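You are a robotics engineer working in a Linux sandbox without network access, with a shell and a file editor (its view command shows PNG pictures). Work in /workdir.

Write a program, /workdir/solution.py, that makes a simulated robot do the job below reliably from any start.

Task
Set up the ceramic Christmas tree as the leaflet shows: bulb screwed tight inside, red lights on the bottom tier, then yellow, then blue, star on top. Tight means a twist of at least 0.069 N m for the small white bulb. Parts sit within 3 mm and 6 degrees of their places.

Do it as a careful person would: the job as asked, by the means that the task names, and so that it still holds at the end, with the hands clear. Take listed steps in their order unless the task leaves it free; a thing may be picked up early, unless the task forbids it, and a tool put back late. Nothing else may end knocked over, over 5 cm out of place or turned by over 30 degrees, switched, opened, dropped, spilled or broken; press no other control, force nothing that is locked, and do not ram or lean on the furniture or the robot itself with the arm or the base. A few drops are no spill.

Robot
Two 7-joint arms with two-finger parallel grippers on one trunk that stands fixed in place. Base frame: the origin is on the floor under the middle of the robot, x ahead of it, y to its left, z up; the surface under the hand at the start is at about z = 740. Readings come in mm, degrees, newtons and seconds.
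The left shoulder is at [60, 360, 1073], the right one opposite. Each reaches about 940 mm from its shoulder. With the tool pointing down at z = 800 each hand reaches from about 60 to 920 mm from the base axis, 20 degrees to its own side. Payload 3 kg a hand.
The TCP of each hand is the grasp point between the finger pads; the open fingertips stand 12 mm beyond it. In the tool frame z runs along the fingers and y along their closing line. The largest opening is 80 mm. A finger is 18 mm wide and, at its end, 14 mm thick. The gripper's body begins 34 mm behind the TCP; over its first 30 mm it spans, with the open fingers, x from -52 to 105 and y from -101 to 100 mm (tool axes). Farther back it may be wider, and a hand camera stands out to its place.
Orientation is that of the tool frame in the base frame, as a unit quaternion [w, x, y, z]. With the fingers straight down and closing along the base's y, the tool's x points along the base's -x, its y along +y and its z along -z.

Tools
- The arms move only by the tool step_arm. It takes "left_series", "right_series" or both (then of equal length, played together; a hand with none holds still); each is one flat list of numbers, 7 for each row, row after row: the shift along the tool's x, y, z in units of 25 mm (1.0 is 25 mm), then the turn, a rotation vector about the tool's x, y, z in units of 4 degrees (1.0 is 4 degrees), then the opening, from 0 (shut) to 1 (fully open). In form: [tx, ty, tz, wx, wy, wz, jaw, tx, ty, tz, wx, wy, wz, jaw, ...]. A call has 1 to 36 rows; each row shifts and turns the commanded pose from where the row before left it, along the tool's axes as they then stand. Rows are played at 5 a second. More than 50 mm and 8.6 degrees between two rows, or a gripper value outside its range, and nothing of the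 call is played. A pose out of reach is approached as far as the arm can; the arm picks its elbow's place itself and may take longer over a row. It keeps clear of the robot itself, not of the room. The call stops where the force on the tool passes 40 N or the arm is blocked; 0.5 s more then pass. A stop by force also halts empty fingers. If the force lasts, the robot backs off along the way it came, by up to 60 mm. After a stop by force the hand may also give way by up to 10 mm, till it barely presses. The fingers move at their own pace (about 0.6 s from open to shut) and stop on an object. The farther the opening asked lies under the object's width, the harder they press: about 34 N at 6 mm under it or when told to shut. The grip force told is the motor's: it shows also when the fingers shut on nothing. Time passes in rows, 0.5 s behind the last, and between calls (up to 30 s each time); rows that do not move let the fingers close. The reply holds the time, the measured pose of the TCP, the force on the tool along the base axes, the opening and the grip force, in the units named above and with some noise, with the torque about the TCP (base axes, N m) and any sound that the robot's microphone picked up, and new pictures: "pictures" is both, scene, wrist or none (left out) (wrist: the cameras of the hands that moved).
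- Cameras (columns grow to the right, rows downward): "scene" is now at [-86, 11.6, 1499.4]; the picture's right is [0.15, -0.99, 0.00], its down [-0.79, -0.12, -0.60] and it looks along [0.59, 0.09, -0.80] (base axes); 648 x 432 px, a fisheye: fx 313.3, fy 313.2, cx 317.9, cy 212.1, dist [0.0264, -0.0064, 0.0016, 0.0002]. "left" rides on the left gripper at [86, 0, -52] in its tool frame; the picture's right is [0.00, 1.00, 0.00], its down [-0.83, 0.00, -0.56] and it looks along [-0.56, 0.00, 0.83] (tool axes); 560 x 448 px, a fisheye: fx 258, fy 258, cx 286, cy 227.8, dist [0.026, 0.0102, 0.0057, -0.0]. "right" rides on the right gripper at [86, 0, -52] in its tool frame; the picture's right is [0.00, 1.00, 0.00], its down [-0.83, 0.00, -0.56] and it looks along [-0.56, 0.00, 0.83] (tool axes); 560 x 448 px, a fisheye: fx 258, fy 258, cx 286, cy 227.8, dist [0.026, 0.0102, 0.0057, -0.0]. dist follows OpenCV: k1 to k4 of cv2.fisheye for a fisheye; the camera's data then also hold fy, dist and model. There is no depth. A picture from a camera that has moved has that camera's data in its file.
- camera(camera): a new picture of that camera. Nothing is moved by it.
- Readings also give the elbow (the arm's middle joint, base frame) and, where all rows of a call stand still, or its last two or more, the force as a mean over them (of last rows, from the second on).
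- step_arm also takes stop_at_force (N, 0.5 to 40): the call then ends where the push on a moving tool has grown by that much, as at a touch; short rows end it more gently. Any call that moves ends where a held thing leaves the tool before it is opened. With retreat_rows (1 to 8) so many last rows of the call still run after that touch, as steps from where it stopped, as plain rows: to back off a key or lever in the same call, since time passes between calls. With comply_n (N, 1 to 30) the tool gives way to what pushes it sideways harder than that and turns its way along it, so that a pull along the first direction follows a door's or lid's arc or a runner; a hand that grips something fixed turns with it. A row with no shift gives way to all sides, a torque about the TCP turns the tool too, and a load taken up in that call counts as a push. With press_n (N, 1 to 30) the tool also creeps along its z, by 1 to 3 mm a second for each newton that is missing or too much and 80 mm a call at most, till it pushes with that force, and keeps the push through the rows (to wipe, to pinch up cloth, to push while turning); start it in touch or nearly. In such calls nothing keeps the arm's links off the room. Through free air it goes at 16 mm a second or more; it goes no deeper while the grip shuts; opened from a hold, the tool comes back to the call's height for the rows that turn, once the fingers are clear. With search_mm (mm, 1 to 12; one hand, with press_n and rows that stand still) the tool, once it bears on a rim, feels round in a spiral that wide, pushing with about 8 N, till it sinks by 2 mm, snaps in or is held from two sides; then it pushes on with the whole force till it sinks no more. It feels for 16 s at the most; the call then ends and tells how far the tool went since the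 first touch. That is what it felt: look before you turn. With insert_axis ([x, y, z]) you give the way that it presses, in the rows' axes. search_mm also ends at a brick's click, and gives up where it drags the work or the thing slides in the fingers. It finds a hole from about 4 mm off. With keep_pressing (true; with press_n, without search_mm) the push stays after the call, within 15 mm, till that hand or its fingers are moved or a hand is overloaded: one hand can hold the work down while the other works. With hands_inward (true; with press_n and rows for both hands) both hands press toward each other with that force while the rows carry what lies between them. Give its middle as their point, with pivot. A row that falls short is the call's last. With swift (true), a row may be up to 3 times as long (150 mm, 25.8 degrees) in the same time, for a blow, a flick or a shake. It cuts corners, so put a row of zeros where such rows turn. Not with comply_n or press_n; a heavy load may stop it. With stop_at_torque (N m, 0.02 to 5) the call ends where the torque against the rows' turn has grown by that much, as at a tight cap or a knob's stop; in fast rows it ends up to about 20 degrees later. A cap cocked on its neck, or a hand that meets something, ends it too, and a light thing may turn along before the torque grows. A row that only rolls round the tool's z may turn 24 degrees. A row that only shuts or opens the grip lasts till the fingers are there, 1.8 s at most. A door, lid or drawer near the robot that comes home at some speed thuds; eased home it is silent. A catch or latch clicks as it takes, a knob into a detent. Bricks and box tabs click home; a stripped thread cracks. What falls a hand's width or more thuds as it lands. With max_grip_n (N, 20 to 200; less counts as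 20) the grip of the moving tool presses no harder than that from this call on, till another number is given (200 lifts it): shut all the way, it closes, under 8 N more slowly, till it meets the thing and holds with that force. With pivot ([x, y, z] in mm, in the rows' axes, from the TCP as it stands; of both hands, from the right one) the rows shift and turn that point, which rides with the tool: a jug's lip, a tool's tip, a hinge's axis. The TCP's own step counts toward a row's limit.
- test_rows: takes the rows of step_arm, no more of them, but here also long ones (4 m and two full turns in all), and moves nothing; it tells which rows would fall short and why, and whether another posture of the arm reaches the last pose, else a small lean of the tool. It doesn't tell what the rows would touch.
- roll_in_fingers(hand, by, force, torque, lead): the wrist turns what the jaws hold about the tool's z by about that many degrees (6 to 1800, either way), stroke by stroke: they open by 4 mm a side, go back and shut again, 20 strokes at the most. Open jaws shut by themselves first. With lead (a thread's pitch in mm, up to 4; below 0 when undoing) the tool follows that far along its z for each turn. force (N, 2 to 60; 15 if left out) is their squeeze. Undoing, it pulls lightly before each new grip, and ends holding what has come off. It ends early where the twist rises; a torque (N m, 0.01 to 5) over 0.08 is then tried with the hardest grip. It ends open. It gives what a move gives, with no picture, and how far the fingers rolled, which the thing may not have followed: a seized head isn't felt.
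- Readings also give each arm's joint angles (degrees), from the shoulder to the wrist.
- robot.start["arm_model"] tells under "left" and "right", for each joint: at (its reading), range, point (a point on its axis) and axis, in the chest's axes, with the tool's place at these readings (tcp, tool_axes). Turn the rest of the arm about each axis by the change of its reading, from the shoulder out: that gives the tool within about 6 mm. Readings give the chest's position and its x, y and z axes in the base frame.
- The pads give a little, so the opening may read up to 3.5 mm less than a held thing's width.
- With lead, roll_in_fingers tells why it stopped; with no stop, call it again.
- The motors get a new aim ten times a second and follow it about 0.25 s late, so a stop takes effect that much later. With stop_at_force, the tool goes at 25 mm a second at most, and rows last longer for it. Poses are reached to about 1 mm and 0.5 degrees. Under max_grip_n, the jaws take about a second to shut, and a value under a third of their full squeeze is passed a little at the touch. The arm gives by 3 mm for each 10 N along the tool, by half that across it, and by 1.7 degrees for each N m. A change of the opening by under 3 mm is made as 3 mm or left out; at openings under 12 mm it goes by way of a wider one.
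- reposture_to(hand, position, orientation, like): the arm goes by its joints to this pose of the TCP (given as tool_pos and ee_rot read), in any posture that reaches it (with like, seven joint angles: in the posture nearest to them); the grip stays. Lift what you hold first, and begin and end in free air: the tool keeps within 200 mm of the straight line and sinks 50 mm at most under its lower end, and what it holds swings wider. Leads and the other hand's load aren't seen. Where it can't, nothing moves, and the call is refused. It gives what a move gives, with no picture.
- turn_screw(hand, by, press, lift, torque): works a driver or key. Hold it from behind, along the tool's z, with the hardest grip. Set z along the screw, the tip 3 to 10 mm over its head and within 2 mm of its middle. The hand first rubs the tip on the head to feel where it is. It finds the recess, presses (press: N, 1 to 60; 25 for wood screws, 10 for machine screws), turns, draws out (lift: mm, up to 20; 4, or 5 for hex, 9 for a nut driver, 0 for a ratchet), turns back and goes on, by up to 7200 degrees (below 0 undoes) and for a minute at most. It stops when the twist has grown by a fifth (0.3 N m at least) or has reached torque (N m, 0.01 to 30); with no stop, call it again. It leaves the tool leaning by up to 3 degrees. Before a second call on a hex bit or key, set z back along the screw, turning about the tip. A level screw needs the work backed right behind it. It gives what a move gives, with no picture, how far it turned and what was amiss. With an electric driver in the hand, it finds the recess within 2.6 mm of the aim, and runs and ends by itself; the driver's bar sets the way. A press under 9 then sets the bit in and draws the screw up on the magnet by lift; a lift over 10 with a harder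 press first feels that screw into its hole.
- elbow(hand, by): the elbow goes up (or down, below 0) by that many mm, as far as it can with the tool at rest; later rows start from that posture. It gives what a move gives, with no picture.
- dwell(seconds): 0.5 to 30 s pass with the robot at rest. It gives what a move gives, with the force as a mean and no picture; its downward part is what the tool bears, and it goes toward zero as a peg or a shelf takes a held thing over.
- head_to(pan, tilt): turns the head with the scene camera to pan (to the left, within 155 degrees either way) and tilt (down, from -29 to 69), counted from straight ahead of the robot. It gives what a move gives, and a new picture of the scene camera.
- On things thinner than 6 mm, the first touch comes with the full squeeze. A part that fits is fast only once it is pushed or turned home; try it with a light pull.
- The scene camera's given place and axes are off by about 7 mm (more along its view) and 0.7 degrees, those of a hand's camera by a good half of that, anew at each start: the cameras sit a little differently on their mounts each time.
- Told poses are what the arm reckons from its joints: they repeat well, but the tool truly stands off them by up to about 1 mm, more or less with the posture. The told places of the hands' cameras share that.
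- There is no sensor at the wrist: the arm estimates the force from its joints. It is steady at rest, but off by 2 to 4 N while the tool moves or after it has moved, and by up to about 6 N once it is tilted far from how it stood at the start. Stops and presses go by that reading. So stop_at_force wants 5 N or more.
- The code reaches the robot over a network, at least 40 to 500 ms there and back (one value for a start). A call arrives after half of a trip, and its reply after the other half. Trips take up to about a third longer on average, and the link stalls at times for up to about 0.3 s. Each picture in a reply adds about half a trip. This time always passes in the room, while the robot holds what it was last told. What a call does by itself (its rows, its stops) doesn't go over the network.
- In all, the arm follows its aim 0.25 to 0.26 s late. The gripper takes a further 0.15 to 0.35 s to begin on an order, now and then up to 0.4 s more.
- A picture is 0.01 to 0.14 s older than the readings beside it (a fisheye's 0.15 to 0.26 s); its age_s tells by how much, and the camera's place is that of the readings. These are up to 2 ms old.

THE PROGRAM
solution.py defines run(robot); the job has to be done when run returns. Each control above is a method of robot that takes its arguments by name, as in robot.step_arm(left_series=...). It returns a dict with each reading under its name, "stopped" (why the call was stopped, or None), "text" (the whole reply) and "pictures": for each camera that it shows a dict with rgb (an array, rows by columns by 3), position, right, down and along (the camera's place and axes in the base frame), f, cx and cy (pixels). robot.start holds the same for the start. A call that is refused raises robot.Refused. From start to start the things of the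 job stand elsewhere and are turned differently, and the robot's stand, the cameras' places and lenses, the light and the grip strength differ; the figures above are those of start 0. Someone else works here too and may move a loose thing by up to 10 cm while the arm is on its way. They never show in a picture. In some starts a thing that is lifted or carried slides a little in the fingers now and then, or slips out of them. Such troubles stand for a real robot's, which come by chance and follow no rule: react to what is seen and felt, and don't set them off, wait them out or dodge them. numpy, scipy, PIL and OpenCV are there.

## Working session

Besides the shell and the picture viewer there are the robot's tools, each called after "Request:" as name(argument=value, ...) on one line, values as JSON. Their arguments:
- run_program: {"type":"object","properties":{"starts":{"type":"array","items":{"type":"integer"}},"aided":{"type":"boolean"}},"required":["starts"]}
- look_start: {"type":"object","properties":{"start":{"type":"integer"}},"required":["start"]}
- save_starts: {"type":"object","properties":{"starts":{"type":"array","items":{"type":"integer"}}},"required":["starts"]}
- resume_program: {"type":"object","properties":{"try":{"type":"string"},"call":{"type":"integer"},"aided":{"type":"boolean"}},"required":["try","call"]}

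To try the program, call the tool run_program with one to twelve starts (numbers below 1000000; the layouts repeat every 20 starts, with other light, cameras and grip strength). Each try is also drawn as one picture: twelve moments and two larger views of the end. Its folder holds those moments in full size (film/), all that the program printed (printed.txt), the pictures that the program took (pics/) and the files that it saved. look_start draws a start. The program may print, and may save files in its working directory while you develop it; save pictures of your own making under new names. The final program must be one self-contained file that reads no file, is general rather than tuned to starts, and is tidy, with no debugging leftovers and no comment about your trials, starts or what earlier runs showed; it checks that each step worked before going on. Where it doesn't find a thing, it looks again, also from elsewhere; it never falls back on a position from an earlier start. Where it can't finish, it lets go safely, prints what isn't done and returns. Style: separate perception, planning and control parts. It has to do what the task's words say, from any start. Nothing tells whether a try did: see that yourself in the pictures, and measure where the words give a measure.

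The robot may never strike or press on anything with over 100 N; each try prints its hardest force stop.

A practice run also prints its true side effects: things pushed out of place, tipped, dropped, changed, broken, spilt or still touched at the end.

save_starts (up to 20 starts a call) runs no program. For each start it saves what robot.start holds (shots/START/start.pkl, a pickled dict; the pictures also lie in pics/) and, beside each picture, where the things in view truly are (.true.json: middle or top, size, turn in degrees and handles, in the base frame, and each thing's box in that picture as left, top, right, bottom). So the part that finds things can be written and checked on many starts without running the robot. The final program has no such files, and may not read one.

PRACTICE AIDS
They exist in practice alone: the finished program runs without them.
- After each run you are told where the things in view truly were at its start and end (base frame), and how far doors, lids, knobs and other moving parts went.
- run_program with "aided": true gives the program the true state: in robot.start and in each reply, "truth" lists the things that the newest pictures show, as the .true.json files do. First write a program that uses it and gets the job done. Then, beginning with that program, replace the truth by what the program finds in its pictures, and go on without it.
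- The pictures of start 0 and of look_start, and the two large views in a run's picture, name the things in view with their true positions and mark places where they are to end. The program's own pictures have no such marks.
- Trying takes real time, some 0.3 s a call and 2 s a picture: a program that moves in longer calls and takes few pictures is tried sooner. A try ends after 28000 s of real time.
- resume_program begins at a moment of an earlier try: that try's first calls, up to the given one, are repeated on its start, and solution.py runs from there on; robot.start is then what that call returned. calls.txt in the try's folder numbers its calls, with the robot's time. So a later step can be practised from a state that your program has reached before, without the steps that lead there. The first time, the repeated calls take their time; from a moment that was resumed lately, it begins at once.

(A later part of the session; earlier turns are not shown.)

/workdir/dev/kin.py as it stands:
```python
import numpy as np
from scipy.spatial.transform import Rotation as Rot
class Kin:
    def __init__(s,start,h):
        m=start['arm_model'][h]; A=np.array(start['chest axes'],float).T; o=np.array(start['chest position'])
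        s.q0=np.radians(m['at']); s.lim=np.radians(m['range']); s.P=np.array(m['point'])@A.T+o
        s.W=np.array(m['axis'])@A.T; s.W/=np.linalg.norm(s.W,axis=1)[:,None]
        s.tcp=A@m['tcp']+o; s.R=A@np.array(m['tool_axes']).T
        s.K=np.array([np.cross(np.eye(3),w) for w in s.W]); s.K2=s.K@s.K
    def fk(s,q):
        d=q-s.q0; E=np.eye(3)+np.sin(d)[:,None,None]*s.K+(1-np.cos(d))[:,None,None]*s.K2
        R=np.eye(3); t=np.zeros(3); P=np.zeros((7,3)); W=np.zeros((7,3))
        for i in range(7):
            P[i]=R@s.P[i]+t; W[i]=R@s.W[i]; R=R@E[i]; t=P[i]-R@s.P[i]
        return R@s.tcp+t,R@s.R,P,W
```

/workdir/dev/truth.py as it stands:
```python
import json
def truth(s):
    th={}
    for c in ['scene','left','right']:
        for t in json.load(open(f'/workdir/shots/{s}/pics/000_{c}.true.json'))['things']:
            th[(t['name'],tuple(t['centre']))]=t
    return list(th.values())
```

View /workdir/dev/a.png

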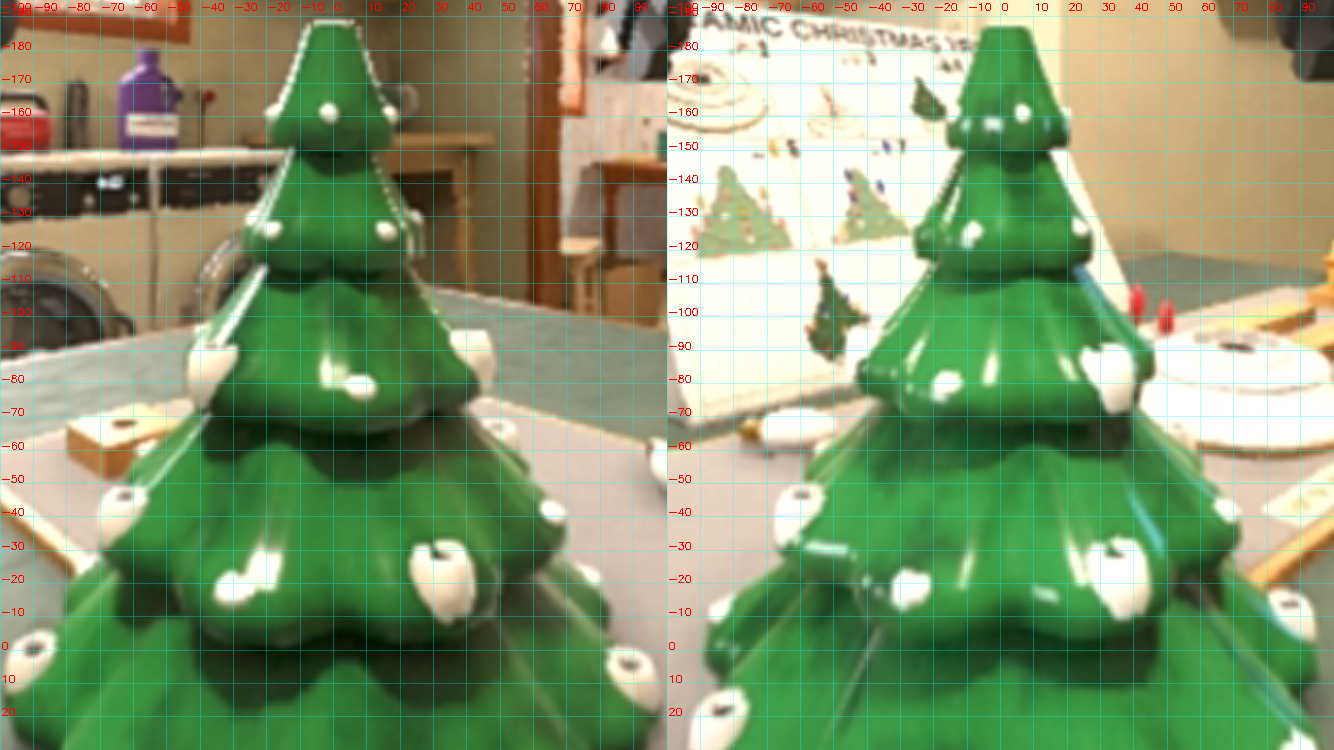

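View /workdir/dev/b.png

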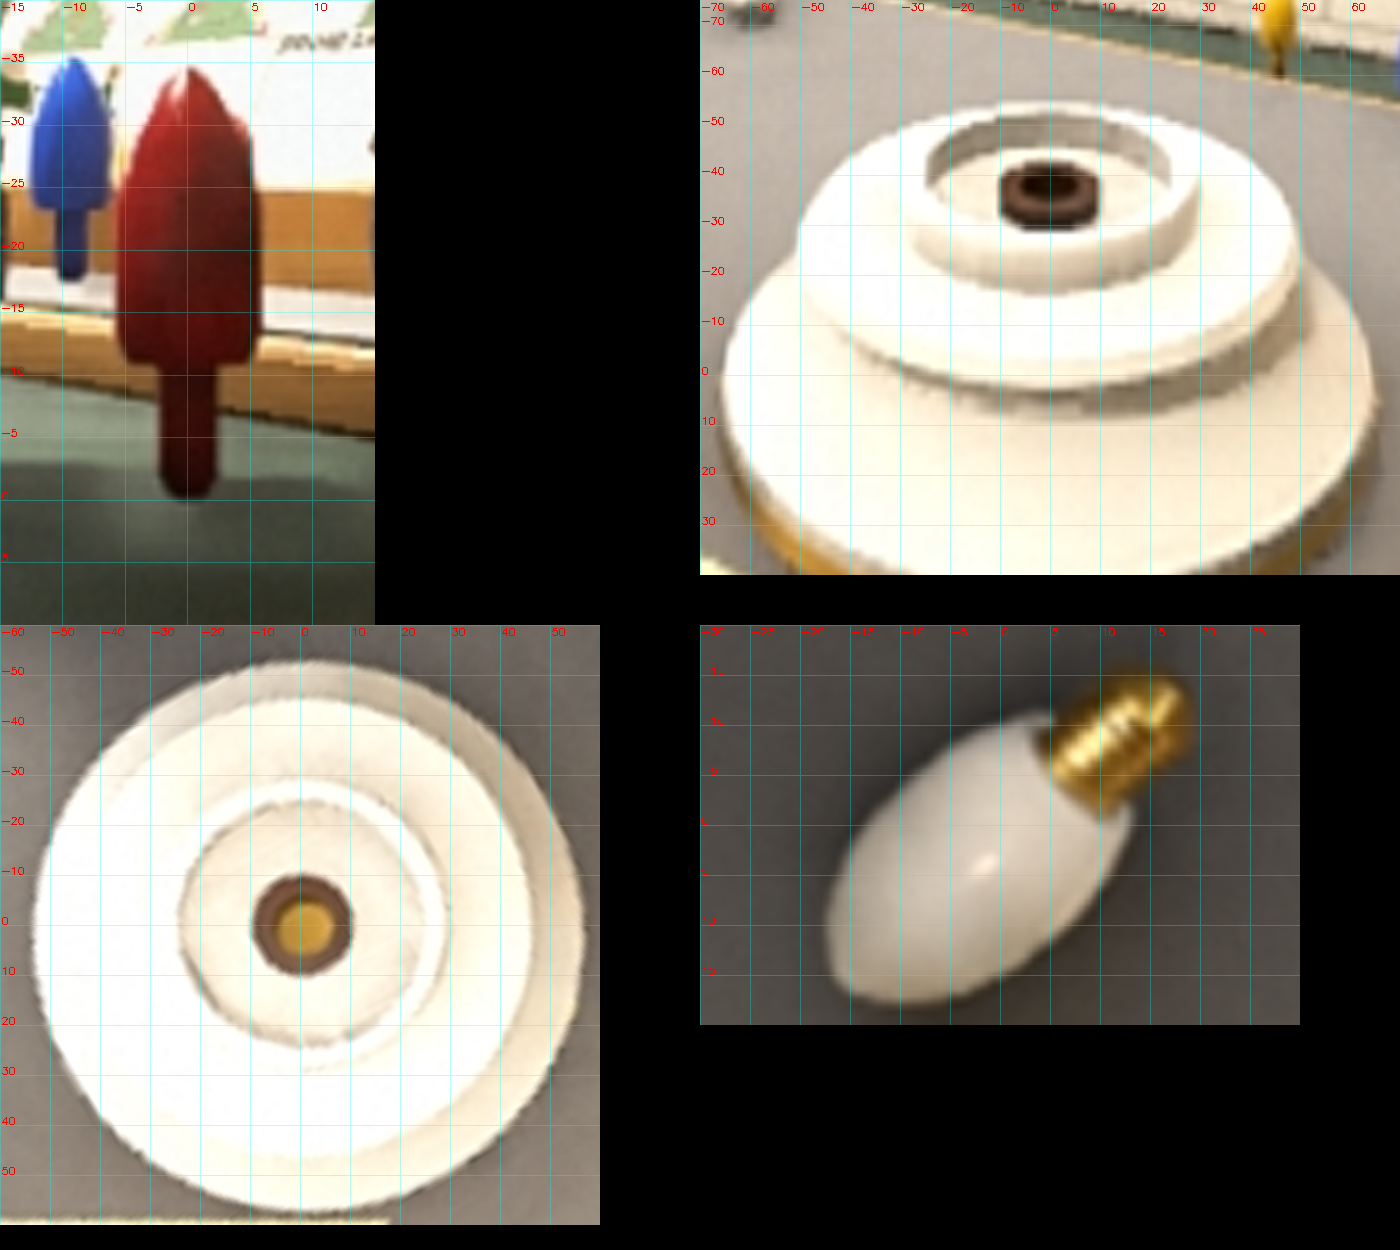

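```bash
cd /workdir; python3 -c "
import sys; sys.path.insert(0,'dev')
from cam import *
from kin import *
np.set_printoptions(suppress=True,linewidth=200)
for st,h in ((0,'right'),(17,'left')):
    A=pickle.load(open(f'runs/013_start{st}/shots.pkl','rb'))
    K=Kin(pickle.load(open(f'shots/{st}/start.pkl','rb')),h)
    for p in [p for p in A if p['cam']==h][3::2]:
        q=np.radians(p['state'][h+'_joint angles']); t,R,P,W=K.fk(q)
        J=np.vstack([np.cross(W,t-P).T/300,W.T]); u,s,v=np.linalg.svd(J)
        print(t.round(0),np.degrees(q).round(0),(v[-1]*np.sign(v[-1,0])).round(2),s[-1].round(2),p['state'][h+'_elbow'])
"; ls runs/013_start0; ls runs/013_start0/pics | head -5; head -c 1500 runs/013_start0/calls.txt; grep -h -m3 -i "mean" runs/0*/printed.txt | head -5 | cut -c1-700; python3 -c "
import sys; sys.path.insert(0,'/workdir/dev')
from truth import truth
for s in (0,3,6,10): print([t for t in truth(s) if not any(k in t['name'] for k in('peg','tree','bulb','star'))])
"; grep -o '"name": "[^"]*"' -h shots/*/pics/*.true.json | sort | uniq -c
```

```text
[ 430. -230. 1050.] [ 12.   1.   8. 120.  -0. 100.  -0.] [ 0.71 -0.   -0.71  0.    0.   -0.   -0.01] 0.52 [141.1, -332.0, 1388.1]
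[449. 235. 999.] [ 44.  34.  17.  82. -10.  66.  82.] [ 0.52 -0.09 -0.69  0.01  0.43 -0.05 -0.23] 0.32 [217.0, -174.9, 1292.1]
[386. 259. 996.] [ 56.  30.  12.  88. -27.  63. 100.] [ 0.55 -0.07 -0.7   0.03  0.38 -0.12 -0.2 ] 0.36 [173.0, -159.0, 1304.9]
[448. 202. 999.] [ 38.  29.  21.  91. -11.  63.  42.] [ 0.56 -0.11 -0.69  0.01  0.39 -0.05 -0.23] 0.36 [216.0, -200.9, 1312.0]
[386. 180. 995.] [ 42.  14.  19. 117. -26.  38.  59.] [ 0.66 -0.06 -0.69  0.02  0.26 -0.07 -0.16] 0.41 [153.8, -238.1, 1361.1]
[471. 177. 999.] [ 32.  28.  24.  93. -13.  62.   0.] [ 0.56 -0.12 -0.69  0.02  0.39 -0.06 -0.23] 0.36 [223.1, -216.0, 1315.8]
[437. 119. 995.] [ 25.  10.  27. 126.  -4.  28.  -6.] [ 0.67 -0.06 -0.67  0.    0.25 -0.01 -0.17] 0.31 [158.0, -272.9, 1371.8]
[503. 171. 999.] [ 28.  32.  27.  88. -16.  64. -40.] [ 0.52 -0.15 -0.68  0.02  0.42 -0.08 -0.24] 0.34 [242.9, -217.9, 1303.9]
[515. 105. 995.] [ 11.  21.  34. 110.   5.  42. -61.] [ 0.59 -0.14 -0.64 -0.01  0.39  0.02 -0.25] 0.38 [222.9, -280.0, 1345.0]
[ 631. -330.  869.] [ 20.  22. -17. 123.  10.  37.  -4.] [ 0.62  0.07 -0.61 -0.01  0.4   0.04 -0.27] 0.44 [249.2, -316.1, 1336.0]
[ 616. -354.  864.] [-25.  20.  25. 134.  13.  18. -60.] [ 0.56 -0.08 -0.5  -0.02  0.53  0.04 -0.38] 0.28 [234.2, -405.1, 1345.1]
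[ 640. -340.  870.] [-20.  24.  22. 121. -14.  38. -78.] [ 0.6  -0.1  -0.6   0.02  0.43 -0.06 -0.29] 0.45 [257.1, -400.1, 1331.1]
[574.   7. 943.] [22. 43. 18. 73. -8. 94. 10.] [ 0.48 -0.11 -0.72  0.01  0.42 -0.04 -0.24] 0.28 [303.1, -233.0, 1251.1]
[443. -69. 891.] [ 37.   7. -10. 148. -72.  -2.  70.] [ 0.68  0.   -0.67  0.04  0.21 -0.08 -0.16] 0.06 [165.1, -300.0, 1375.9]
[ 530. -149. 1059.] [ 15.  13.   5. 102.   9.  94.  19.] [ 0.67 -0.01 -0.73 -0.    0.12  0.02 -0.11] 0.43 [202.0, -313.1, 1363.1]
[ 431.  230. 1050.] [ 12.   0.   7. 120.  -0.  99.  -0.] [ 0.71 -0.   -0.71  0.    0.   -0.   -0.  ] 0.52 [140.0, 331.9, 1387.9]
[ 553.  184. 1000.] [ 12.   1.   7. 129.   0.  51.  40.] [ 0.71 -0.   -0.71  0.    0.01 -0.   -0.01] 0.48 [143.1, 330.9, 1387.9]
[491. 163. 997.] [ 12. -12.  15. 147. -19.  33.  61.] [ 0.67  0.04 -0.68 -0.01 -0.24  0.04  0.17] 0.36 [70.1, 336.1, 1399.1]
[ 614.  196. 1006.] [15. 23.  2. 93. -2. 87. -2.] [ 0.62 -0.01 -0.73  0.    0.24 -0.01 -0.18] 0.38 [253.9, 305.1, 1330.0]
[ 526.  228. 1041.] [ 14.  -9.   2. 133.   0.  55.  -5.] [ 0.71  0.   -0.69  0.   -0.13 -0.    0.1 ] 0.51 [92.1, 349.0, 1398.0]
[ 527.  229. 1042.] [ 16.  -9.  -0. 133.   0.  55.  -4.] [ 0.71 -0.   -0.69  0.   -0.13 -0.    0.1 ] 0.51 [91.9, 351.0, 1398.2]
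[ 574.  244. 1000.] [ 15.   1.  -2. 128.  -0.  50. -47.] [ 0.71  0.   -0.71  0.    0.02 -0.   -0.02] 0.49 [146.9, 339.9, 1386.8]
[540. 302. 995.] [ 13.  -9.  -9. 144.  23.  37. -73.] [ 0.69 -0.02 -0.69  0.01 -0.16 -0.04  0.12] 0.39 [95.2, 365.0, 1398.0]
[ 597.  186. 1005.] [ 21.  10.   4. 115. -27.  64. -61.] [ 0.68 -0.01 -0.71  0.01  0.13 -0.05 -0.09] 0.46 [186.0, 306.0, 1368.9]
[ 612.  278. 1040.] [  8.   4.   0. 119.   0.  58. -92.] [ 0.7  -0.   -0.71  0.    0.05  0.   -0.04] 0.47 [161.0, 344.9, 1383.1]
[ 612.  277. 1042.] [  8.   3.   0. 119.   0.  58. -92.] [ 0.7  -0.   -0.71  0.    0.05  0.   -0.03] 0.47 [160.0, 345.1, 1384.0]
[ 542.  178. 1060.] [ 14.  13.   4. 101.   8.  95.  16.] [ 0.66 -0.01 -0.73 -0.    0.12  0.02 -0.11] 0.43 [206.0, 318.8, 1362.0]
calls.txt
film
film.png
pics
printed.txt
shots.pkl
solution.py
000_left.json
000_left.png
000_right.json
000_right.png
000_scene.json
1 3.6 s step_arm
2 6.0 s step_arm
3 9.2 s step_arm
4 11.4 s step_arm
5 12.6 s step_arm
6 12.8 s camera
7 14.2 s step_arm
8 15.3 s step_arm
9 15.5 s camera
10 17.0 s step_arm
11 18.1 s step_arm
12 18.3 s camera
13 19.9 s step_arm
14 21.1 s step_arm
15 21.2 s camera
16 23.3 s step_arm
17 24.6 s step_arm
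18 24.9 s test_rows
19 26.6 s step_arm
20 27.7 s step_arm
21 27.9 s camera
22 28.3 s test_rows
23 29.8 s step_arm
24 30.9 s step_arm
25 31.1 s camera
26 31.4 s test_rows
27 32.5 s step_arm
28 33.6 s step_arm
29 33.9 s camera
30 34.2 s test_rows
31 35.5 s step_arm
32 36.6 s step_arm
33 36.8 s camera
34 37.1 s test_rows
35 38.4 s step_arm
36 39.5 s step_arm
37 39.8 s camera
38 41.6 s step_arm
39 41.8 s test_rows
40 44.1 s step_arm
41 45.9 s step_arm
42 46.1 s camera
43 46.5 s test_rows
44 47.8 s step_arm
45 48.9 s step_arm
46 49.1 s camera
47 49.4 s test_rows
48 50.6 s step_arm
49 51.7 s step_arm
50 51.9 s camera
51 52.3 s test_rows
52 53.6 s step_arm
53 54.7 s step_arm
54 54.9 s camera
55 55.2 s test_rows
56 56.6 s step_arm
57 57.7 s step_arm
58 57.9 s camera
59 60.0 s step_arm
60 60.3 s test_rows
61 61.8 s step_arm
62 63.0 s step_arm
63 63.2 s camera
64 63.5 s test_rows
65 65.1 s step_arm
66 66.3 s step_arm
67 66.5 s camera
68 66.8 s test_rows
69 67.9 s step_arm
70 69.1 s step_arm
71 69.3 s camera
72 69.7 s test_rows
73 71.0 s step_arm
74 72.1 s step_arm
75 72.3 s camera
76 72.7 s test_rows
77 74.0 s step_arm
78 75.1 s step_arm
79 75.3 s camera
80 77.4 s step_arm
81 77.6 s test_    ['time: 11.6', 'left_tool_pos: [670.5, 191.6, 763.8]', 'left_ee_rot: [0.157, -0.409, 0.896, 0.072]', 'left_contact_force: [1.0, -0.3, 0.6]', 'left_mean force: [0.89, -0.25, 0.58]', 'left_ft_torque: [0.09, 0.02, 0.12]', 'left_grip_width: 20.0', 'left_finger_force: 19.6']
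    ['time: 61.9', 'left_tool_pos: [548.4, -7.3, 811.5]', 'left_contact_force: [-0.9, 1.5, -2.8]', 'left_mean force: [-0.7, 1.48, -2.91]', 'left_ft_torque: [-0.31, -0.16, -0.01]', 'left_grip_width: 39.6', 'left_finger_force: 0.0']
    ['time: 137.1', 'right_tool_pos: [551.9, -7.0, 804.0]', 'right_contact_force: [-0.8, 1.2, 1.2]', 'right_mean force: [-1.18, 0.88, 1.29]', 'right_ft_torque: [-0.09, -0.11, -0.09]', 'right_grip_width: 31.8', 'right_finger_force: 0.1', 'fingers rolled: 1040.0', 'strokes: 7']
    ['time: 158.3', 'right_tool_pos: [551.8, -6.8, 803.6]', 'right_contact_force: [0.0, -0.6, 0.0]', 'right_mean force: [0.04, -0.49, -0.08]', 'right_ft_torque: [0.03, -0.1, -0.03]', 'right_grip_width: 31.8', 'right_finger_force: 0.1', 'fingers rolled: 22.0', 'strokes: 2', 'stopped: the twist at the wrist rose to the torque asked for']
    ['time: 170.5', 'right_tool_pos: [551.7, -6.8, 803.6]', 'right_contact_force: [-0.6, -1.6, -1.6]', 'right_mean force: [-0.52, -1.54, -1.55]', 'right_ft_torque: [0.33, 0.01, -0.09]', 'right_grip_width: 31.8', 'right_finger_force: 0.0', 'fingers rolled: 2.0', 'strokes: 2', 'stopped: the twist at the wrist rose to the torque asked for']
[]
[]
[]
[]
    180 "name": "blue peg light"
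     60 "name": "ceramic tree"
     60 "name": "orange star"
    300 "name": "red peg light"
     60 "name": "small white bulb"
     60 "name": "tree base"
    240 "name": "yellow peg light"
```

```bash
mkdir -p /workdir/dev/src; cd /workdir/dev/src
cat > 00_head.py <<'E'
"""Sets up the ceramic Christmas tree: bulb, tree, red, yellow and blue lights, star.

Lengths are in mm and angles in degrees. The file has five parts: geometry and the
shapes of the things, perception, planning, control, and the job that ties them together.
"""
import itertools

import cv2
import numpy as np
from scipy import ndimage
from scipy.optimize import least_squares
from scipy.spatial.transform import Rotation


class Setback(Exception):
    """A step did not work; it may be tried again after another look."""


E
cat > 10_geometry.py <<'E'
# ======================================================================================
# Geometry
# ======================================================================================

X, Y, Z = np.eye(3)


def unit(v):
    return v / (np.linalg.norm(v, axis=-1, keepdims=True) + 1e-12)


def turn(axis, angle=1.0):
    return Rotation.from_rotvec(np.asarray(axis, float) * angle, degrees=True).as_matrix()


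def angle_between(a, b):
    return np.degrees(np.arccos(np.clip(unit(a) @ unit(b), -1, 1)))


def heading_of(v):
    return np.degrees(np.arctan2(v[1], v[0]))


def flat_distance(a, b):
    return np.hypot(a[0] - b[0], a[1] - b[1])


def grid(*axes):
    """All combinations of the values, one per row."""
    return np.stack(np.meshgrid(*axes, indexing="ij"), -1).reshape(-1, len(axes)).astype(float)


def ring(radius, height, count=20, first=0.0):
    a = np.radians(first + np.arange(count) * 360 / count)
    return np.stack([radius * np.cos(a), radius * np.sin(a), np.full(count, height)], 1)


class Pose:
    """A frame: its origin p and its axes, the columns of R."""

    def __init__(self, p=(0, 0, 0), R=np.eye(3)):
        self.p, self.R = np.array(p, float), np.array(R, float)

    @classmethod
    def along(cls, p, axis):
        """The frame whose z is the axis and whose y is level."""
        axis = unit(axis)
        y = Y if axis[2] > 0.9999 else unit(np.cross(axis, Z))
        return cls(p, np.stack([np.cross(y, axis), y, axis], 1))

    @property
    def axis(self):
        return self.R[:, 2]

    @property
    def tilt(self):
        return angle_between(self.axis, Z)

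    def __matmul__(self, other):
        return Pose(self.apply(other.p), self.R @ other.R)

    def inverse(self):
        return Pose(-self.R.T @ self.p, self.R.T)

    def apply(self, points):
        return np.asarray(points, float) @ self.R.T + self.p

    def local(self, points):
        return (np.asarray(points, float) - self.p) @ self.R

    def moved(self, shift):
        """Shifted along the base axes."""
        return Pose(self.p + shift, self.R)

    def stepped(self, shift=(0, 0, 0), rotation=(0, 0, 0)):
        """Shifted along and turned about its own axes."""
        return self @ Pose(shift, turn(rotation))

    def step_to(self, other):
        """The shift and the rotation vector, in its own axes, that lead to the other pose."""
        rotation = Rotation.from_matrix(self.R.T @ other.R).as_rotvec(degrees=True)
        return self.local(other.p), rotation

    def path_to(self, other, shift_step, turn_step):
        """Evenly spaced poses up to and with the other one."""
        shift, rotation = self.step_to(other)
        count = 1 + int(max(np.linalg.norm(shift) / shift_step,
                            np.linalg.norm(rotation) / turn_step))
        return [self.stepped(shift * k / count, rotation * k / count) for k in range(1, count + 1)]


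class Block:
    """A box, between two corners."""

    def __init__(self, low, high, frame=Pose()):
        self.low, self.high = np.minimum(low, high), np.maximum(low, high)
        self.frame = frame
        self.pieces = [frame.apply(grid(*zip(self.low, self.high)))]

    def distance(self, points):
        local = self.frame.local(points)
        outside = np.maximum(self.low - local, local - self.high)
        return np.linalg.norm(np.maximum(outside, 0), axis=-1) + np.minimum(outside.max(-1), 0)

    def surface(self, spacing):
        points = grid(*[np.linspace(a, b, 2 + int((b - a) / spacing))
                        for a, b in zip(self.low, self.high)])
        return self.frame.apply(points[((points == self.low) | (points == self.high)).any(1)])


class Lathe:
    """A solid of revolution about z, made of convex sections of (radius, height) points."""

    BORDER = 30

    def __init__(self, *sections):
        self.pieces = [np.vstack([ring(r, h, 20 if r < 15 else 40) for r, h in section])
                       for section in sections]
        radius, self.height = np.vstack(sections).max(0)
        self.cell = 0.2 if radius < 15 else 0.5
        size = np.array([self.height + 2 * self.BORDER, radius + self.BORDER]) / self.cell
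        solid = np.zeros(size.astype(int), np.uint8)
        for section in sections:
            outline = np.array([(0, section[0][1]), *section, (0, section[-1][1])], float)
            cv2.fillPoly(solid, [np.int32(np.round((outline + (0, self.BORDER)) / self.cell))], 1)
        self.field = self.cell * (ndimage.distance_transform_edt(1 - solid)
                                  - ndimage.distance_transform_edt(solid))

    def distance(self, points):
        at = np.stack([points[..., 2] + self.BORDER, np.hypot(points[..., 0], points[..., 1])], -1)
        cell = np.clip(at / self.cell + 0.5, 0, np.array(self.field.shape) - 1).astype(int)
        beyond = np.linalg.norm(at - cell * self.cell, axis=-1)
        return self.field[cell[..., 0], cell[..., 1]] + np.maximum(beyond - self.cell, 0)


class Union:
    """Several shapes as one; its outline may be given apart from them."""

    def __init__(self, shapes, pieces=None):
        self.shapes = shapes
        self.pieces = pieces or [piece for shape in shapes for piece in shape.pieces]

    def distance(self, points):
        return np.min([shape.distance(points) for shape in self.shapes], axis=0)


class Balls:
    def __init__(self, centres, radii):
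        self.centres, self.radii = centres, radii
        self.pieces = [centres + radii[:, None], centres - radii[:, None]]

    def distance(self, points):
        gaps = np.linalg.norm(points[..., None, :] - self.centres, axis=-1) - self.radii
        return gaps.min(-1)


class Thing:
    """A shape that stands somewhere. A floor is a thing that others rest on."""

    def __init__(self, name, shape, pose, floor=False):
        self.name, self.shape, self.pose, self.floor = name, shape, pose, floor

    def points(self):
        return self.pose.apply(np.vstack(self.shape.pieces))

    @property
    def middle(self):
        corners = np.vstack(self.shape.pieces)
        return self.pose.apply((corners.min(0) + corners.max(0)) / 2)

    def distance(self, points):
        return self.shape.distance(self.pose.local(points))


E
cat > 20_things.py <<'E'
# ======================================================================================
# The things of the job and the hand. A part's origin is the middle of its lower end.
# ======================================================================================

PEG = Lathe([(1.9, 0), (2.3, 0.7), (2.3, 11)],
            [(5.0, 11), (5.8, 13), (5.8, 23.5), (4.9, 28), (3.2, 31.5), (0.6, 34.2)])
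BULB = Lathe([(4.5, 0), (5.7, 1.5), (5.7, 13)],
             [(6.5, 13), (9.2, 19), (10.5, 27), (9.9, 34), (7.2, 41), (3.8, 45.3), (1, 47)])
BASE = Lathe([(62, 0), (62, 6), (48, 24)], [(48, 24), (50, 30), (49, 34)], [(29, 34), (29, 42)])
TREE = Lathe([(86, 0), (88, 8), (60, 35)], [(60, 35), (68, 42), (38, 75)],
             [(38, 75), (45, 84), (21, 114)], [(21, 114), (27, 120), (12.5, 150)],
             [(12.5, 150), (17.5, 156), (7, 187)])
STEM_LENGTH = 11
SOCKET_HEIGHT = 39          # the mouth of the lamp socket, over the base's foot
TREE_SEAT = 34              # the tree's foot, over the base's foot
STAR_MIDDLE = 35


def star_shape():
    """A five-pointed star in the x-z plane, on a collar and a stem."""
    def corner(radius, angle, y):
        return (radius * np.sin(np.radians(angle)), y,
                STAR_MIDDLE + radius * np.cos(np.radians(angle)))

    arms = [np.array([corner(r, a + da, side * y) for side in (-1, 1)
                      for r, da, y in ((21, 0, 2.5), (9.5, -36, 2.5), (9.5, 36, 2.5), (0, 0, 5))])
            for a in range(0, 360, 72)]
    foot = Lathe([(1.9, 0), (2.3, 0.7), (2.3, 11)], [(5, 11), (5, 25)])
    return Union([foot, Block((-20, -5, 18), (20, 5, 56))], foot.pieces + arms)


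STAR = star_shape()

# The mouths of the holes in the tree's frame. The star stands along the tree's x.
HOLES = np.vstack([ring(81.5, 16.5, 5, -90), ring(59.3, 57.7, 4, 45), ring(39.7, 97.4, 3, -90),
                   [(0, 0, 186)]])
HOLE_PARTS = ["red"] * 5 + ["yellow"] * 4 + ["blue"] * 3 + ["star"]
COLOURS = ("red", "yellow", "blue")
SHAPES = {"red": PEG, "yellow": PEG, "blue": PEG, "star": STAR, "bulb": BULB, "base": BASE,
          "tree": TREE}

# The tray's frame: the middle of its felt, with y along it and the racks toward -y.
FELT_HEIGHT = 9
FELT = Block((-130, -421, -FELT_HEIGHT), (130, 421, 0))
TRAY_RIMS = [Block((-130, -421, 0), (-124, 421, 2)), Block((124, -421, 0), (130, 421, 2)),
             Block((-130, -421, 0), (130, -415, 2)), Block((-130, 415, 0), (130, 421, 2))]
TRAY_RACKS = [Block((32, -280, 0), (58, -140, 14)), Block((-28, -330, 0), (-2, -140, 14)),
              Block((-88, -380, 0), (-62, -140, 14)), Block((30, -380, 0), (70, -340, 14)),
              Block((-90, 345, 0), (-50, 385, 16))]
STAR_IN_BLOCK = Pose((50, -360, 3), turn(Z, 90))
TABLE = Block((-3000, -3000, -500), (3000, 3000, 0))

# The leaflet's frame: the middle of its lower edge, with x toward its back.
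LEAFLET_SLOPE = Pose(R=turn(Y, 20))
LEAFLET_SIZE = (400, 283)
LEAFLET = Union([Block((0, -LEAFLET_SIZE[0] / 2, 0), (4, LEAFLET_SIZE[0] / 2, LEAFLET_SIZE[1]),
                       LEAFLET_SLOPE), Block((30, -200, 0), (150, 200, 80))])

DOWN = np.diag([-1.0, 1.0, -1.0])
FULLY_OPEN = 80
CAMERA_MOUNT = Pose((86, 0, -52), turn(Y, -34.3) @ turn(Z, 90))


def pointing(heading, lean=0.0):
    """Fingers down, the camera toward the heading; a positive lean lowers the camera's side."""
    return turn(Z, heading) @ turn(Y, -lean) @ DOWN


def finger_blocks(opening):
    """The fingertips first, then their shanks, in the tool frame."""
    y = opening / 2
    return [Block((-x, side * (y + inner), low), (x, side * (y + outer), high))
            for x, inner, outer, low, high in ((9, 0, 14.5, -6, 12), (10, 6, 21, -14, -6),
                                               (10.5, 11, 27, -36, -14))
            for side in (-1, 1)]


HAND_BLOCKS = [Block((-22, -101, -50), (22, 101, -34)), Block((-32, -103, -103), (32, 103, -50)),
               Block((-52, -22, -82), (-30, 22, -44)), Block((27, -12, -100), (90, 12, -66)),
               Block((-16, -13, -26), (16, 17, 4), CAMERA_MOUNT),
               Block((-44, -44, -160), (44, 44, -103)), Block((-30, -90, -160), (30, 90, -105))]


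E
cat > 40_planning.py <<'E'
# ======================================================================================
# Planning: postures, clearances, paths and grips
# ======================================================================================

class Arm:
    """The kinematics of one arm, for many postures at once."""

    NEUTRAL = np.array([10, 10, 5, 110, 0, 70, -45.0])
    PULL = np.array([120, 120, 90, 200, 110, 200, 300.0])
    COMFORT = np.array([(-120, 120), (-70, 70), (-120, 120), (50, 150), (-120, 120), (30, 150),
                        (-185, 95.0)])
    SEEDS = np.array([NEUTRAL, (50, 30, -40, 100, 50, 70, 0), (-30, 30, 50, 100, -50, 70, 0)])
    RADII = np.array([55, 55, 60, 55, 55, 80, 80, 80, 90, 80.0])

    def __init__(self, start, side):
        model = start["arm_model"][side]
        chest = Pose(start["chest position"], np.transpose(start["chest axes"]))
        self.zero = np.array(model["at"], float)
        self.limits = np.array(model["range"], float) + (6, -6)
        self.limits[3, 0], self.limits[5, 0] = 25, 12    # neither stretched nor a straight wrist
        self.points = chest.apply(model["point"])
        self.axes = unit(np.array(model["axis"]) @ chest.R.T)
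        self.cross = np.array([np.cross(np.eye(3), axis) for axis in self.axes])
        self.tool = chest @ Pose(model["tcp"],
                                 Rotation.from_matrix(np.transpose(model["tool_axes"])).as_matrix())

    def chain(self, q):
        """The tool's places and orientations, and the joints' points and axes."""
        a = np.radians(q - self.zero)[..., None, None]
        turns = np.eye(3) + np.sin(a) * self.cross + (1 - np.cos(a)) * (self.cross @ self.cross)
        R, shift = np.tile(np.eye(3), (len(q), 1, 1)), np.zeros((len(q), 3))
        points, axes = np.empty((len(q), 7, 3)), np.empty((len(q), 7, 3))
        for i in range(7):
            points[:, i], axes[:, i] = R @ self.points[i] + shift, R @ self.axes[i]
            R = R @ turns[:, i]
            shift = points[:, i] - R @ self.points[i]
        return R @ self.tool.p + shift, R @ self.tool.R, points, axes

    def pose(self, q):
        p, R, _, _ = self.chain(q[None])
        return Pose(p[0], R[0])

    def balls(self, q):
        """The middles of balls that cover the wrist, the forearm and the upper arm."""
        p, R, points, axes = self.chain(q)
        shoulder, elbow, wrist = points[:, 1], points[:, 3], points[:, 5]
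        return np.stack([p - 180 * R[..., 2], p - 230 * R[..., 2], wrist,
                         wrist - 55 * axes[:, 5], wrist + 55 * axes[:, 5],
                         *[wrist + t * (elbow - wrist) for t in (0.3, 0.5, 0.75, 1)],
                         (shoulder + elbow) / 2], 1)

    def strain(self, q):
        """How awkward the postures are, and the slope of that."""
        over = (q - np.clip(q, *self.COMFORT.T)) / 15
        off = (q - self.NEUTRAL) / self.PULL
        return (over ** 2 + off ** 2).sum(1), 2 * over / 15 + 2 * off / self.PULL

    def settle(self, p, R, q, steps, easing):
        """Moves postures onto the poses; gives them with their strain, infinite if they fail."""
        q, middle = q.copy(), self.limits[6].mean()
        for step in range(steps + 1):
            at, facing, points, axes = self.chain(q)
            error = np.hstack([(p - at) / 300,
                               Rotation.from_matrix(R @ facing.swapaxes(1, 2)).as_rotvec()])
            if step == steps:
                break
            J = np.concatenate([np.cross(axes, at[:, None] - points) / 300, axes], 2)
            ease = np.clip(-self.strain(q)[1] * easing * (step < steps - 4), -0.15, 0.15)
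            rest = error - np.einsum("nij,ni->nj", J, ease)
            weights = np.linalg.solve(J.swapaxes(1, 2) @ J + 0.002 * np.eye(6), rest[..., None])
            change = ease + (J @ weights)[..., 0]
            q += np.degrees(change / np.maximum(1, np.abs(change).max(1, keepdims=True) / 0.5))
            q[:, 6] = (q[:, 6] - middle + 180) % 360 - 180 + middle
            q[:, :6] = np.clip(q[:, :6], *self.limits[:6].T)
        reached = (np.abs(error).max(1) < 0.003) & (np.abs(q[:, 6] - middle)
                                                    < self.limits[6, 1] - middle)
        return q, np.where(reached, self.strain(q)[0], np.inf)

    def solve(self, p, R):
        """The least awkward posture for each pose."""
        count, seeds = len(p), len(self.SEEDS)
        q, strain = self.settle(np.repeat(p, seeds, 0), np.repeat(R, seeds, 0),
                                np.tile(self.SEEDS, (count, 1)), 30, 3.0)
        best = np.arange(count) * seeds + strain.reshape(count, seeds).argmin(1)
        return q[best], strain[best]


class Space:
    """The room as one hand finds it: obstacles, its opening, and what it carries."""

    BODY = np.vstack([block.surface(14) for block in HAND_BLOCKS])
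    BODY_MARGIN, ARM_MARGIN, FAR = 4, 8, 30

    def __init__(self, arm, things, opening, load=None):
        self.arm, self.things = arm, things
        blocks = finger_blocks(opening)
        fingers = [b.surface(4) for b in blocks[:2]] + [b.surface(8) for b in blocks[2:]]
        near = np.vstack(fingers + ([load.points()] if load else []))
        self.cloud = np.vstack([near, self.BODY])
        self.margins = np.r_[np.zeros(len(near)), np.full(len(self.BODY), self.BODY_MARGIN)]

    def gaps(self, points, margins):
        """For each set of points, its least gap to the obstacles and that to the floors."""
        flat, margins = points.reshape(-1, 3), np.tile(margins, len(points))
        reach = margins.max() + self.FAR
        gaps = np.full((2, len(flat)), float(self.FAR))
        low, high = flat.min(0) - reach, flat.max(0) + reach
        for thing in self.things:
            corners = thing.points()
            first, last = corners.min(0), corners.max(0)
            if (first > high).any() or (last < low).any():
                continue
            near = np.flatnonzero(flat[:, 2] < last[2] + reach)
            for i in (0, 1):
                near = near[(flat[near, i] > first[i] - reach) & (flat[near, i] < last[i] + reach)]
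            if len(near):
                row = gaps[int(thing.floor)]
                row[near] = np.minimum(row[near], thing.distance(flat[near]) - margins[near])
        return gaps.reshape(2, len(points), -1).min(2)

    def hand_gaps(self, p, R):
        return self.gaps(self.cloud @ R.swapaxes(1, 2) + p[:, None], self.margins)

    def arm_gap(self, q):
        return self.gaps(self.arm.balls(q), self.arm.RADII + self.ARM_MARGIN).min(0)

    def posture_gap(self, q):
        return np.minimum(self.hand_gaps(*self.arm.chain(q)[:2]).min(0), self.arm_gap(q))

    def rate(self, routes, least=1.0, ample=6.0):
        """Rates routes, which are lists of tool poses of one length, passed in straight lines.

        Gives a score for each (minus infinity if it can't be done) and its first posture.
        """
        p = np.array([[pose.p for pose in route] for route in routes])
        R = np.array([[pose.R for pose in route] for route in routes])
        gap, strain = np.full(len(routes), float(ample)), np.zeros(len(routes))
        q = np.zeros((len(routes), 7))
        for k in reversed(range(p.shape[1])):
            live = np.flatnonzero(gap >= least)
            if len(live):
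                to_things, to_floors = self.hand_gaps(p[live, k], R[live, k])
                gap[live] = np.minimum(gap[live], np.where(to_floors > 0.3, to_things, -np.inf))
        live = np.flatnonzero(gap >= least)
        for k in reversed(range(p.shape[1])):
            if not len(live):
                break
            if k == p.shape[1] - 1:
                found, cost = self.arm.solve(p[live, k], R[live, k])
            else:
                found, cost = self.arm.settle(p[live, k], R[live, k], q[live], 8, 0.0)
                cost[np.abs(found - q[live]).max(1) > 100] = np.inf
            cost[self.arm_gap(found) < 0] = np.inf
            q[live], strain[live] = found, np.maximum(strain[live], cost)
            live = live[np.isfinite(cost)]
        return np.where(gap >= least, gap - ample - strain, -np.inf), q

    def transit(self, start, goal):
        """Postures that lead from one to the other by straight moves of the joints."""
        wanted = min(20, *self.posture_gap(np.array([start, goal]))) - 2

        def clear(*postures):
            return all(self.posture_gap(np.linspace(a, b, 2 + int(np.abs(b - a).max() / 3))).min()
                       >= wanted for a, b in zip(postures, postures[1:]))

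        def raised(q, height):
            pose = self.arm.pose(q)
            p = np.array([[*pose.p[:2], max(height, pose.p[2] + 10)]])
            return self.arm.settle(p, pose.R[None], q[None], 12, 0.0)[0][0]

        if clear(start, goal):
            return [goal]
        lowest = min(self.arm.pose(q).p[2] for q in (start, goal))
        heights = lowest + np.array([50, 100, 170, 250, 330])
        for height in heights:
            first, last = raised(start, height), raised(goal, height)
            for way in ([first], [last], [first, last]):
                if clear(start, *way, goal):
                    return [*way, goal]
        random = np.random.default_rng(0)
        for _ in range(150):
            first, last = (raised(q, random.choice(heights)) for q in (start, goal))
            between = np.clip((first + last) / 2 + random.normal(0, 25, 7), *self.arm.limits.T)
            if clear(first, between, last) and clear(start, first) and clear(last, goal):
                return [first, between, last, goal]
        raise Setback("there is no free way for the arm")


def arm_as_things(arm, q, pose, opening):
    """An arm with its hand, as obstacles for the other one."""
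    return [Thing("arm", Balls(arm.balls(q[None])[0], arm.RADII), Pose()),
            *[Thing("hand", block, pose) for block in HAND_BLOCKS + finger_blocks(opening)]]


E
cat > 50_control.py <<'E'
# ======================================================================================
# Control
# ======================================================================================

class Link:
    """Calls the robot and keeps its newest readings."""

    def __init__(self, robot):
        self.robot, self.readings = robot, dict(robot.start)

    def call(self, tool, **arguments):
        try:
            reply = getattr(self.robot, tool)(**arguments)
        except self.robot.Refused as refusal:
            raise Setback(f"{tool} was refused: {refusal}") from None
        self.readings.update(reply)
        return reply


class Hand:
    """One arm with its gripper and its camera."""

    ROWS_PER_CALL = 36
    LONGEST_SWING = 50      # of any joint but the last, in one change of posture

    def __init__(self, link, side):
        self.link, self.side = link, side
        self.arm = Arm(link.robot.start, side)
        self.mount = CAMERA_MOUNT
        self.opening = FULLY_OPEN
        self.load = None    # the thing it holds, with its pose in the tool frame

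    def reading(self, name):
        return np.array(self.link.readings[f"{self.side}_{name}"], float)

    @property
    def pose(self):
        w, x, y, z = self.reading("ee_rot")
        return Pose(self.reading("tool_pos"), Rotation.from_quat([x, y, z, w]).as_matrix())

    @property
    def posture(self):
        return self.reading("joint angles")

    @property
    def width(self):
        return float(self.reading("grip_width"))

    def play(self, steps, pictures="none", **options):
        """Plays steps (shift, rotation); gives the last reply."""
        rows = [[*shift / 25, *rotation / 4, self.opening / FULLY_OPEN]
                for shift, rotation in steps]
        for first in range(0, len(rows), self.ROWS_PER_CALL):
            batch = rows[first:first + self.ROWS_PER_CALL]
            reply = self.link.call(
                "step_arm", **{f"{self.side}_series": np.ravel(batch).tolist()}, **options,
                pictures=pictures if first + len(batch) == len(rows) else "none")
            if reply["stopped"]:
                break
        return reply

    def steps_through(self, poses, step, turn_step):
        path = [self.pose]
        for pose in poses:
            path += path[-1].path_to(pose, step, turn_step)
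        return [a.step_to(b) for a, b in zip(path, path[1:])]

    def pause(self, rows):
        return [(np.zeros(3), np.zeros(3))] * rows

    def move(self, *poses, step=25, turn_step=8, settle=0, **options):
        """Goes through the poses in straight lines."""
        reply = self.play(self.steps_through(poses, step, turn_step) + self.pause(settle), **options)
        if reply["stopped"]:
            raise Setback(f"the {self.side} hand was stopped: {reply['stopped']}")
        return reply

    def feel(self, *poses, force=7, step=5):
        """Goes slowly through the poses till it meets something; tells how far it fell short."""
        self.play(self.steps_through(poses, step, 4), stop_at_force=force)
        return np.linalg.norm(poses[-1].p - self.pose.p)

    def follow(self, postures):
        """Goes by the joints through the postures."""
        for goal in postures:
            start = self.posture
            count = 1 + int(np.abs(goal - start)[:6].max() / self.LONGEST_SWING)
            for q in np.linspace(start, goal, count + 1)[1:]:
                pose = self.arm.pose(q)
                x, y, z, w = Rotation.from_matrix(pose.R).as_quat().tolist()
                reply = self.link.call("reposture_to", hand=self.side, position=pose.p.tolist(),
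                                       orientation=[w, x, y, z], like=q.tolist())
                if reply["stopped"] or np.linalg.norm(self.pose.p - pose.p) > 10:
                    raise Setback(f"the {self.side} arm didn't arrive: {reply['stopped']}")

    def set_opening(self, opening, **options):
        self.opening = opening
        self.play(self.pause(1), **options)

    def look(self, *poses, **options):
        """Goes through the poses, comes to rest and takes a picture."""
        reply = self.move(*poses, settle=2, pictures="wrist", **options)
        return View(reply["pictures"][self.side], self.pose, self.mount, self.width)


E
python3 - <<'E'
import pickle,numpy as np
for s in range(20):
    d=pickle.load(open(f'/workdir/shots/{s}/start.pkl','rb'))
    print(s,np.round(d['left_tool_pos']),np.round(d['right_tool_pos']),d['chest position'],d['left_ee_rot'],d['head pan, tilt'])
E
```

```text
0 [ 525.  168. 1046.] [ 493. -223. 1103.] [0.0, 0.1, 1073.0] [0.0, 0.002, 1.0, 0.002] [8.5, 53.2]
1 [ 570.  290. 1047.] [ 634. -190. 1001.] [-0.1, 0.2, 1073.0] [0.0, 0.001, 1.0, 0.0] [17.6, 49.6]
2 [ 507.  372. 1011.] [ 552.  -38. 1043.] [-0.0, -0.1, 1073.1] [0.0, 0.0, 1.0, 0.0] [25.0, 49.4]
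3 [ 504.  262. 1059.] [ 629. -244. 1002.] [0.1, 0.1, 1073.1] [0.0, 0.0, 1.0, 0.0] [14.5, 54.7]
4 [ 482.   56. 1029.] [ 534. -334. 1066.] [-0.2, 0.1, 1073.1] [0.0, 0.0, 1.0, 0.0] [10.6, 49.1]
5 [ 554.  272. 1007.] [ 655. -209. 1081.] [-0.0, -0.1, 1073.0] [0.0, 0.0, 1.0, 0.0] [4.1, 54.0]
6 [660. 185. 998.] [ 591. -256. 1091.] [0.1, 0.1, 1073.1] [0.0, 0.001, 1.0, -0.001] [0.8, 58.1]
7 [ 687.  125. 1026.] [ 519. -292. 1000.] [-0.1, -0.1, 1073.0] [0.001, 0.001, 1.0, -0.001] [-0.6, 50.9]
8 [ 562.  217. 1069.] [ 549. -265. 1103.] [0.1, 0.1, 1073.1] [-0.001, 0.001, 1.0, 0.0] [2.5, 43.5]
9 [ 448.  318. 1065.] [ 635. -188. 1061.] [-0.1, -0.0, 1073.0] [0.0, 0.0, 1.0, 0.0] [6.4, 40.0]
10 [ 487.  208. 1079.] [ 469. -277. 1045.] [0.1, 0.1, 1072.8] [0.0, 0.0, 1.0, 0.0] [22.6, 32.4]
11 [ 528.  128. 1018.] [ 507. -349. 1014.] [-0.1, -0.2, 1072.9] [-0.001, -0.001, 1.0, 0.0] [-2.9, 52.7]
12 [ 555.  382. 1058.] [ 551. -123. 1082.] [0.1, 0.1, 1073.0] [0.0, -0.001, 1.0, 0.0] [32.4, 64.7]
13 [ 614.  104. 1046.] [ 548. -361. 1055.] [-0.0, 0.2, 1072.9] [0.0, 0.0, 1.0, 0.0] [5.2, 46.6]
14 [ 682.  131. 1065.] [ 579. -310. 1015.] [0.1, 0.1, 1072.9] [0.0, 0.0, 1.0, 0.0] [-11.4, 53.9]
15 [ 485.  184. 1003.] [ 604. -298. 1028.] [-0.0, 0.0, 1073.1] [0.0, 0.0, 1.0, -0.001] [16.8, 57.6]
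16 [ 487.  275. 1056.] [ 625. -202. 1062.] [-0.1, 0.1, 1073.0] [0.0, 0.0, 1.0, 0.0] [17.4, 51.1]
17 [ 562.  184. 1000.] [ 522. -231.  997.] [0.1, -0.1, 1073.1] [-0.001, 0.001, 1.0, 0.0] [2.8, 42.3]
18 [ 593.  244. 1094.] [ 618. -268. 1016.] [0.2, -0.0, 1073.1] [0.0, 0.0, 1.0, 0.0] [8.8, 53.9]
19 [ 537.  242. 1082.] [ 588. -229. 1069.] [-0.0, -0.1, 1072.9] [0.0, 0.001, 1.0, 0.0] [7.3, 51.2]
```

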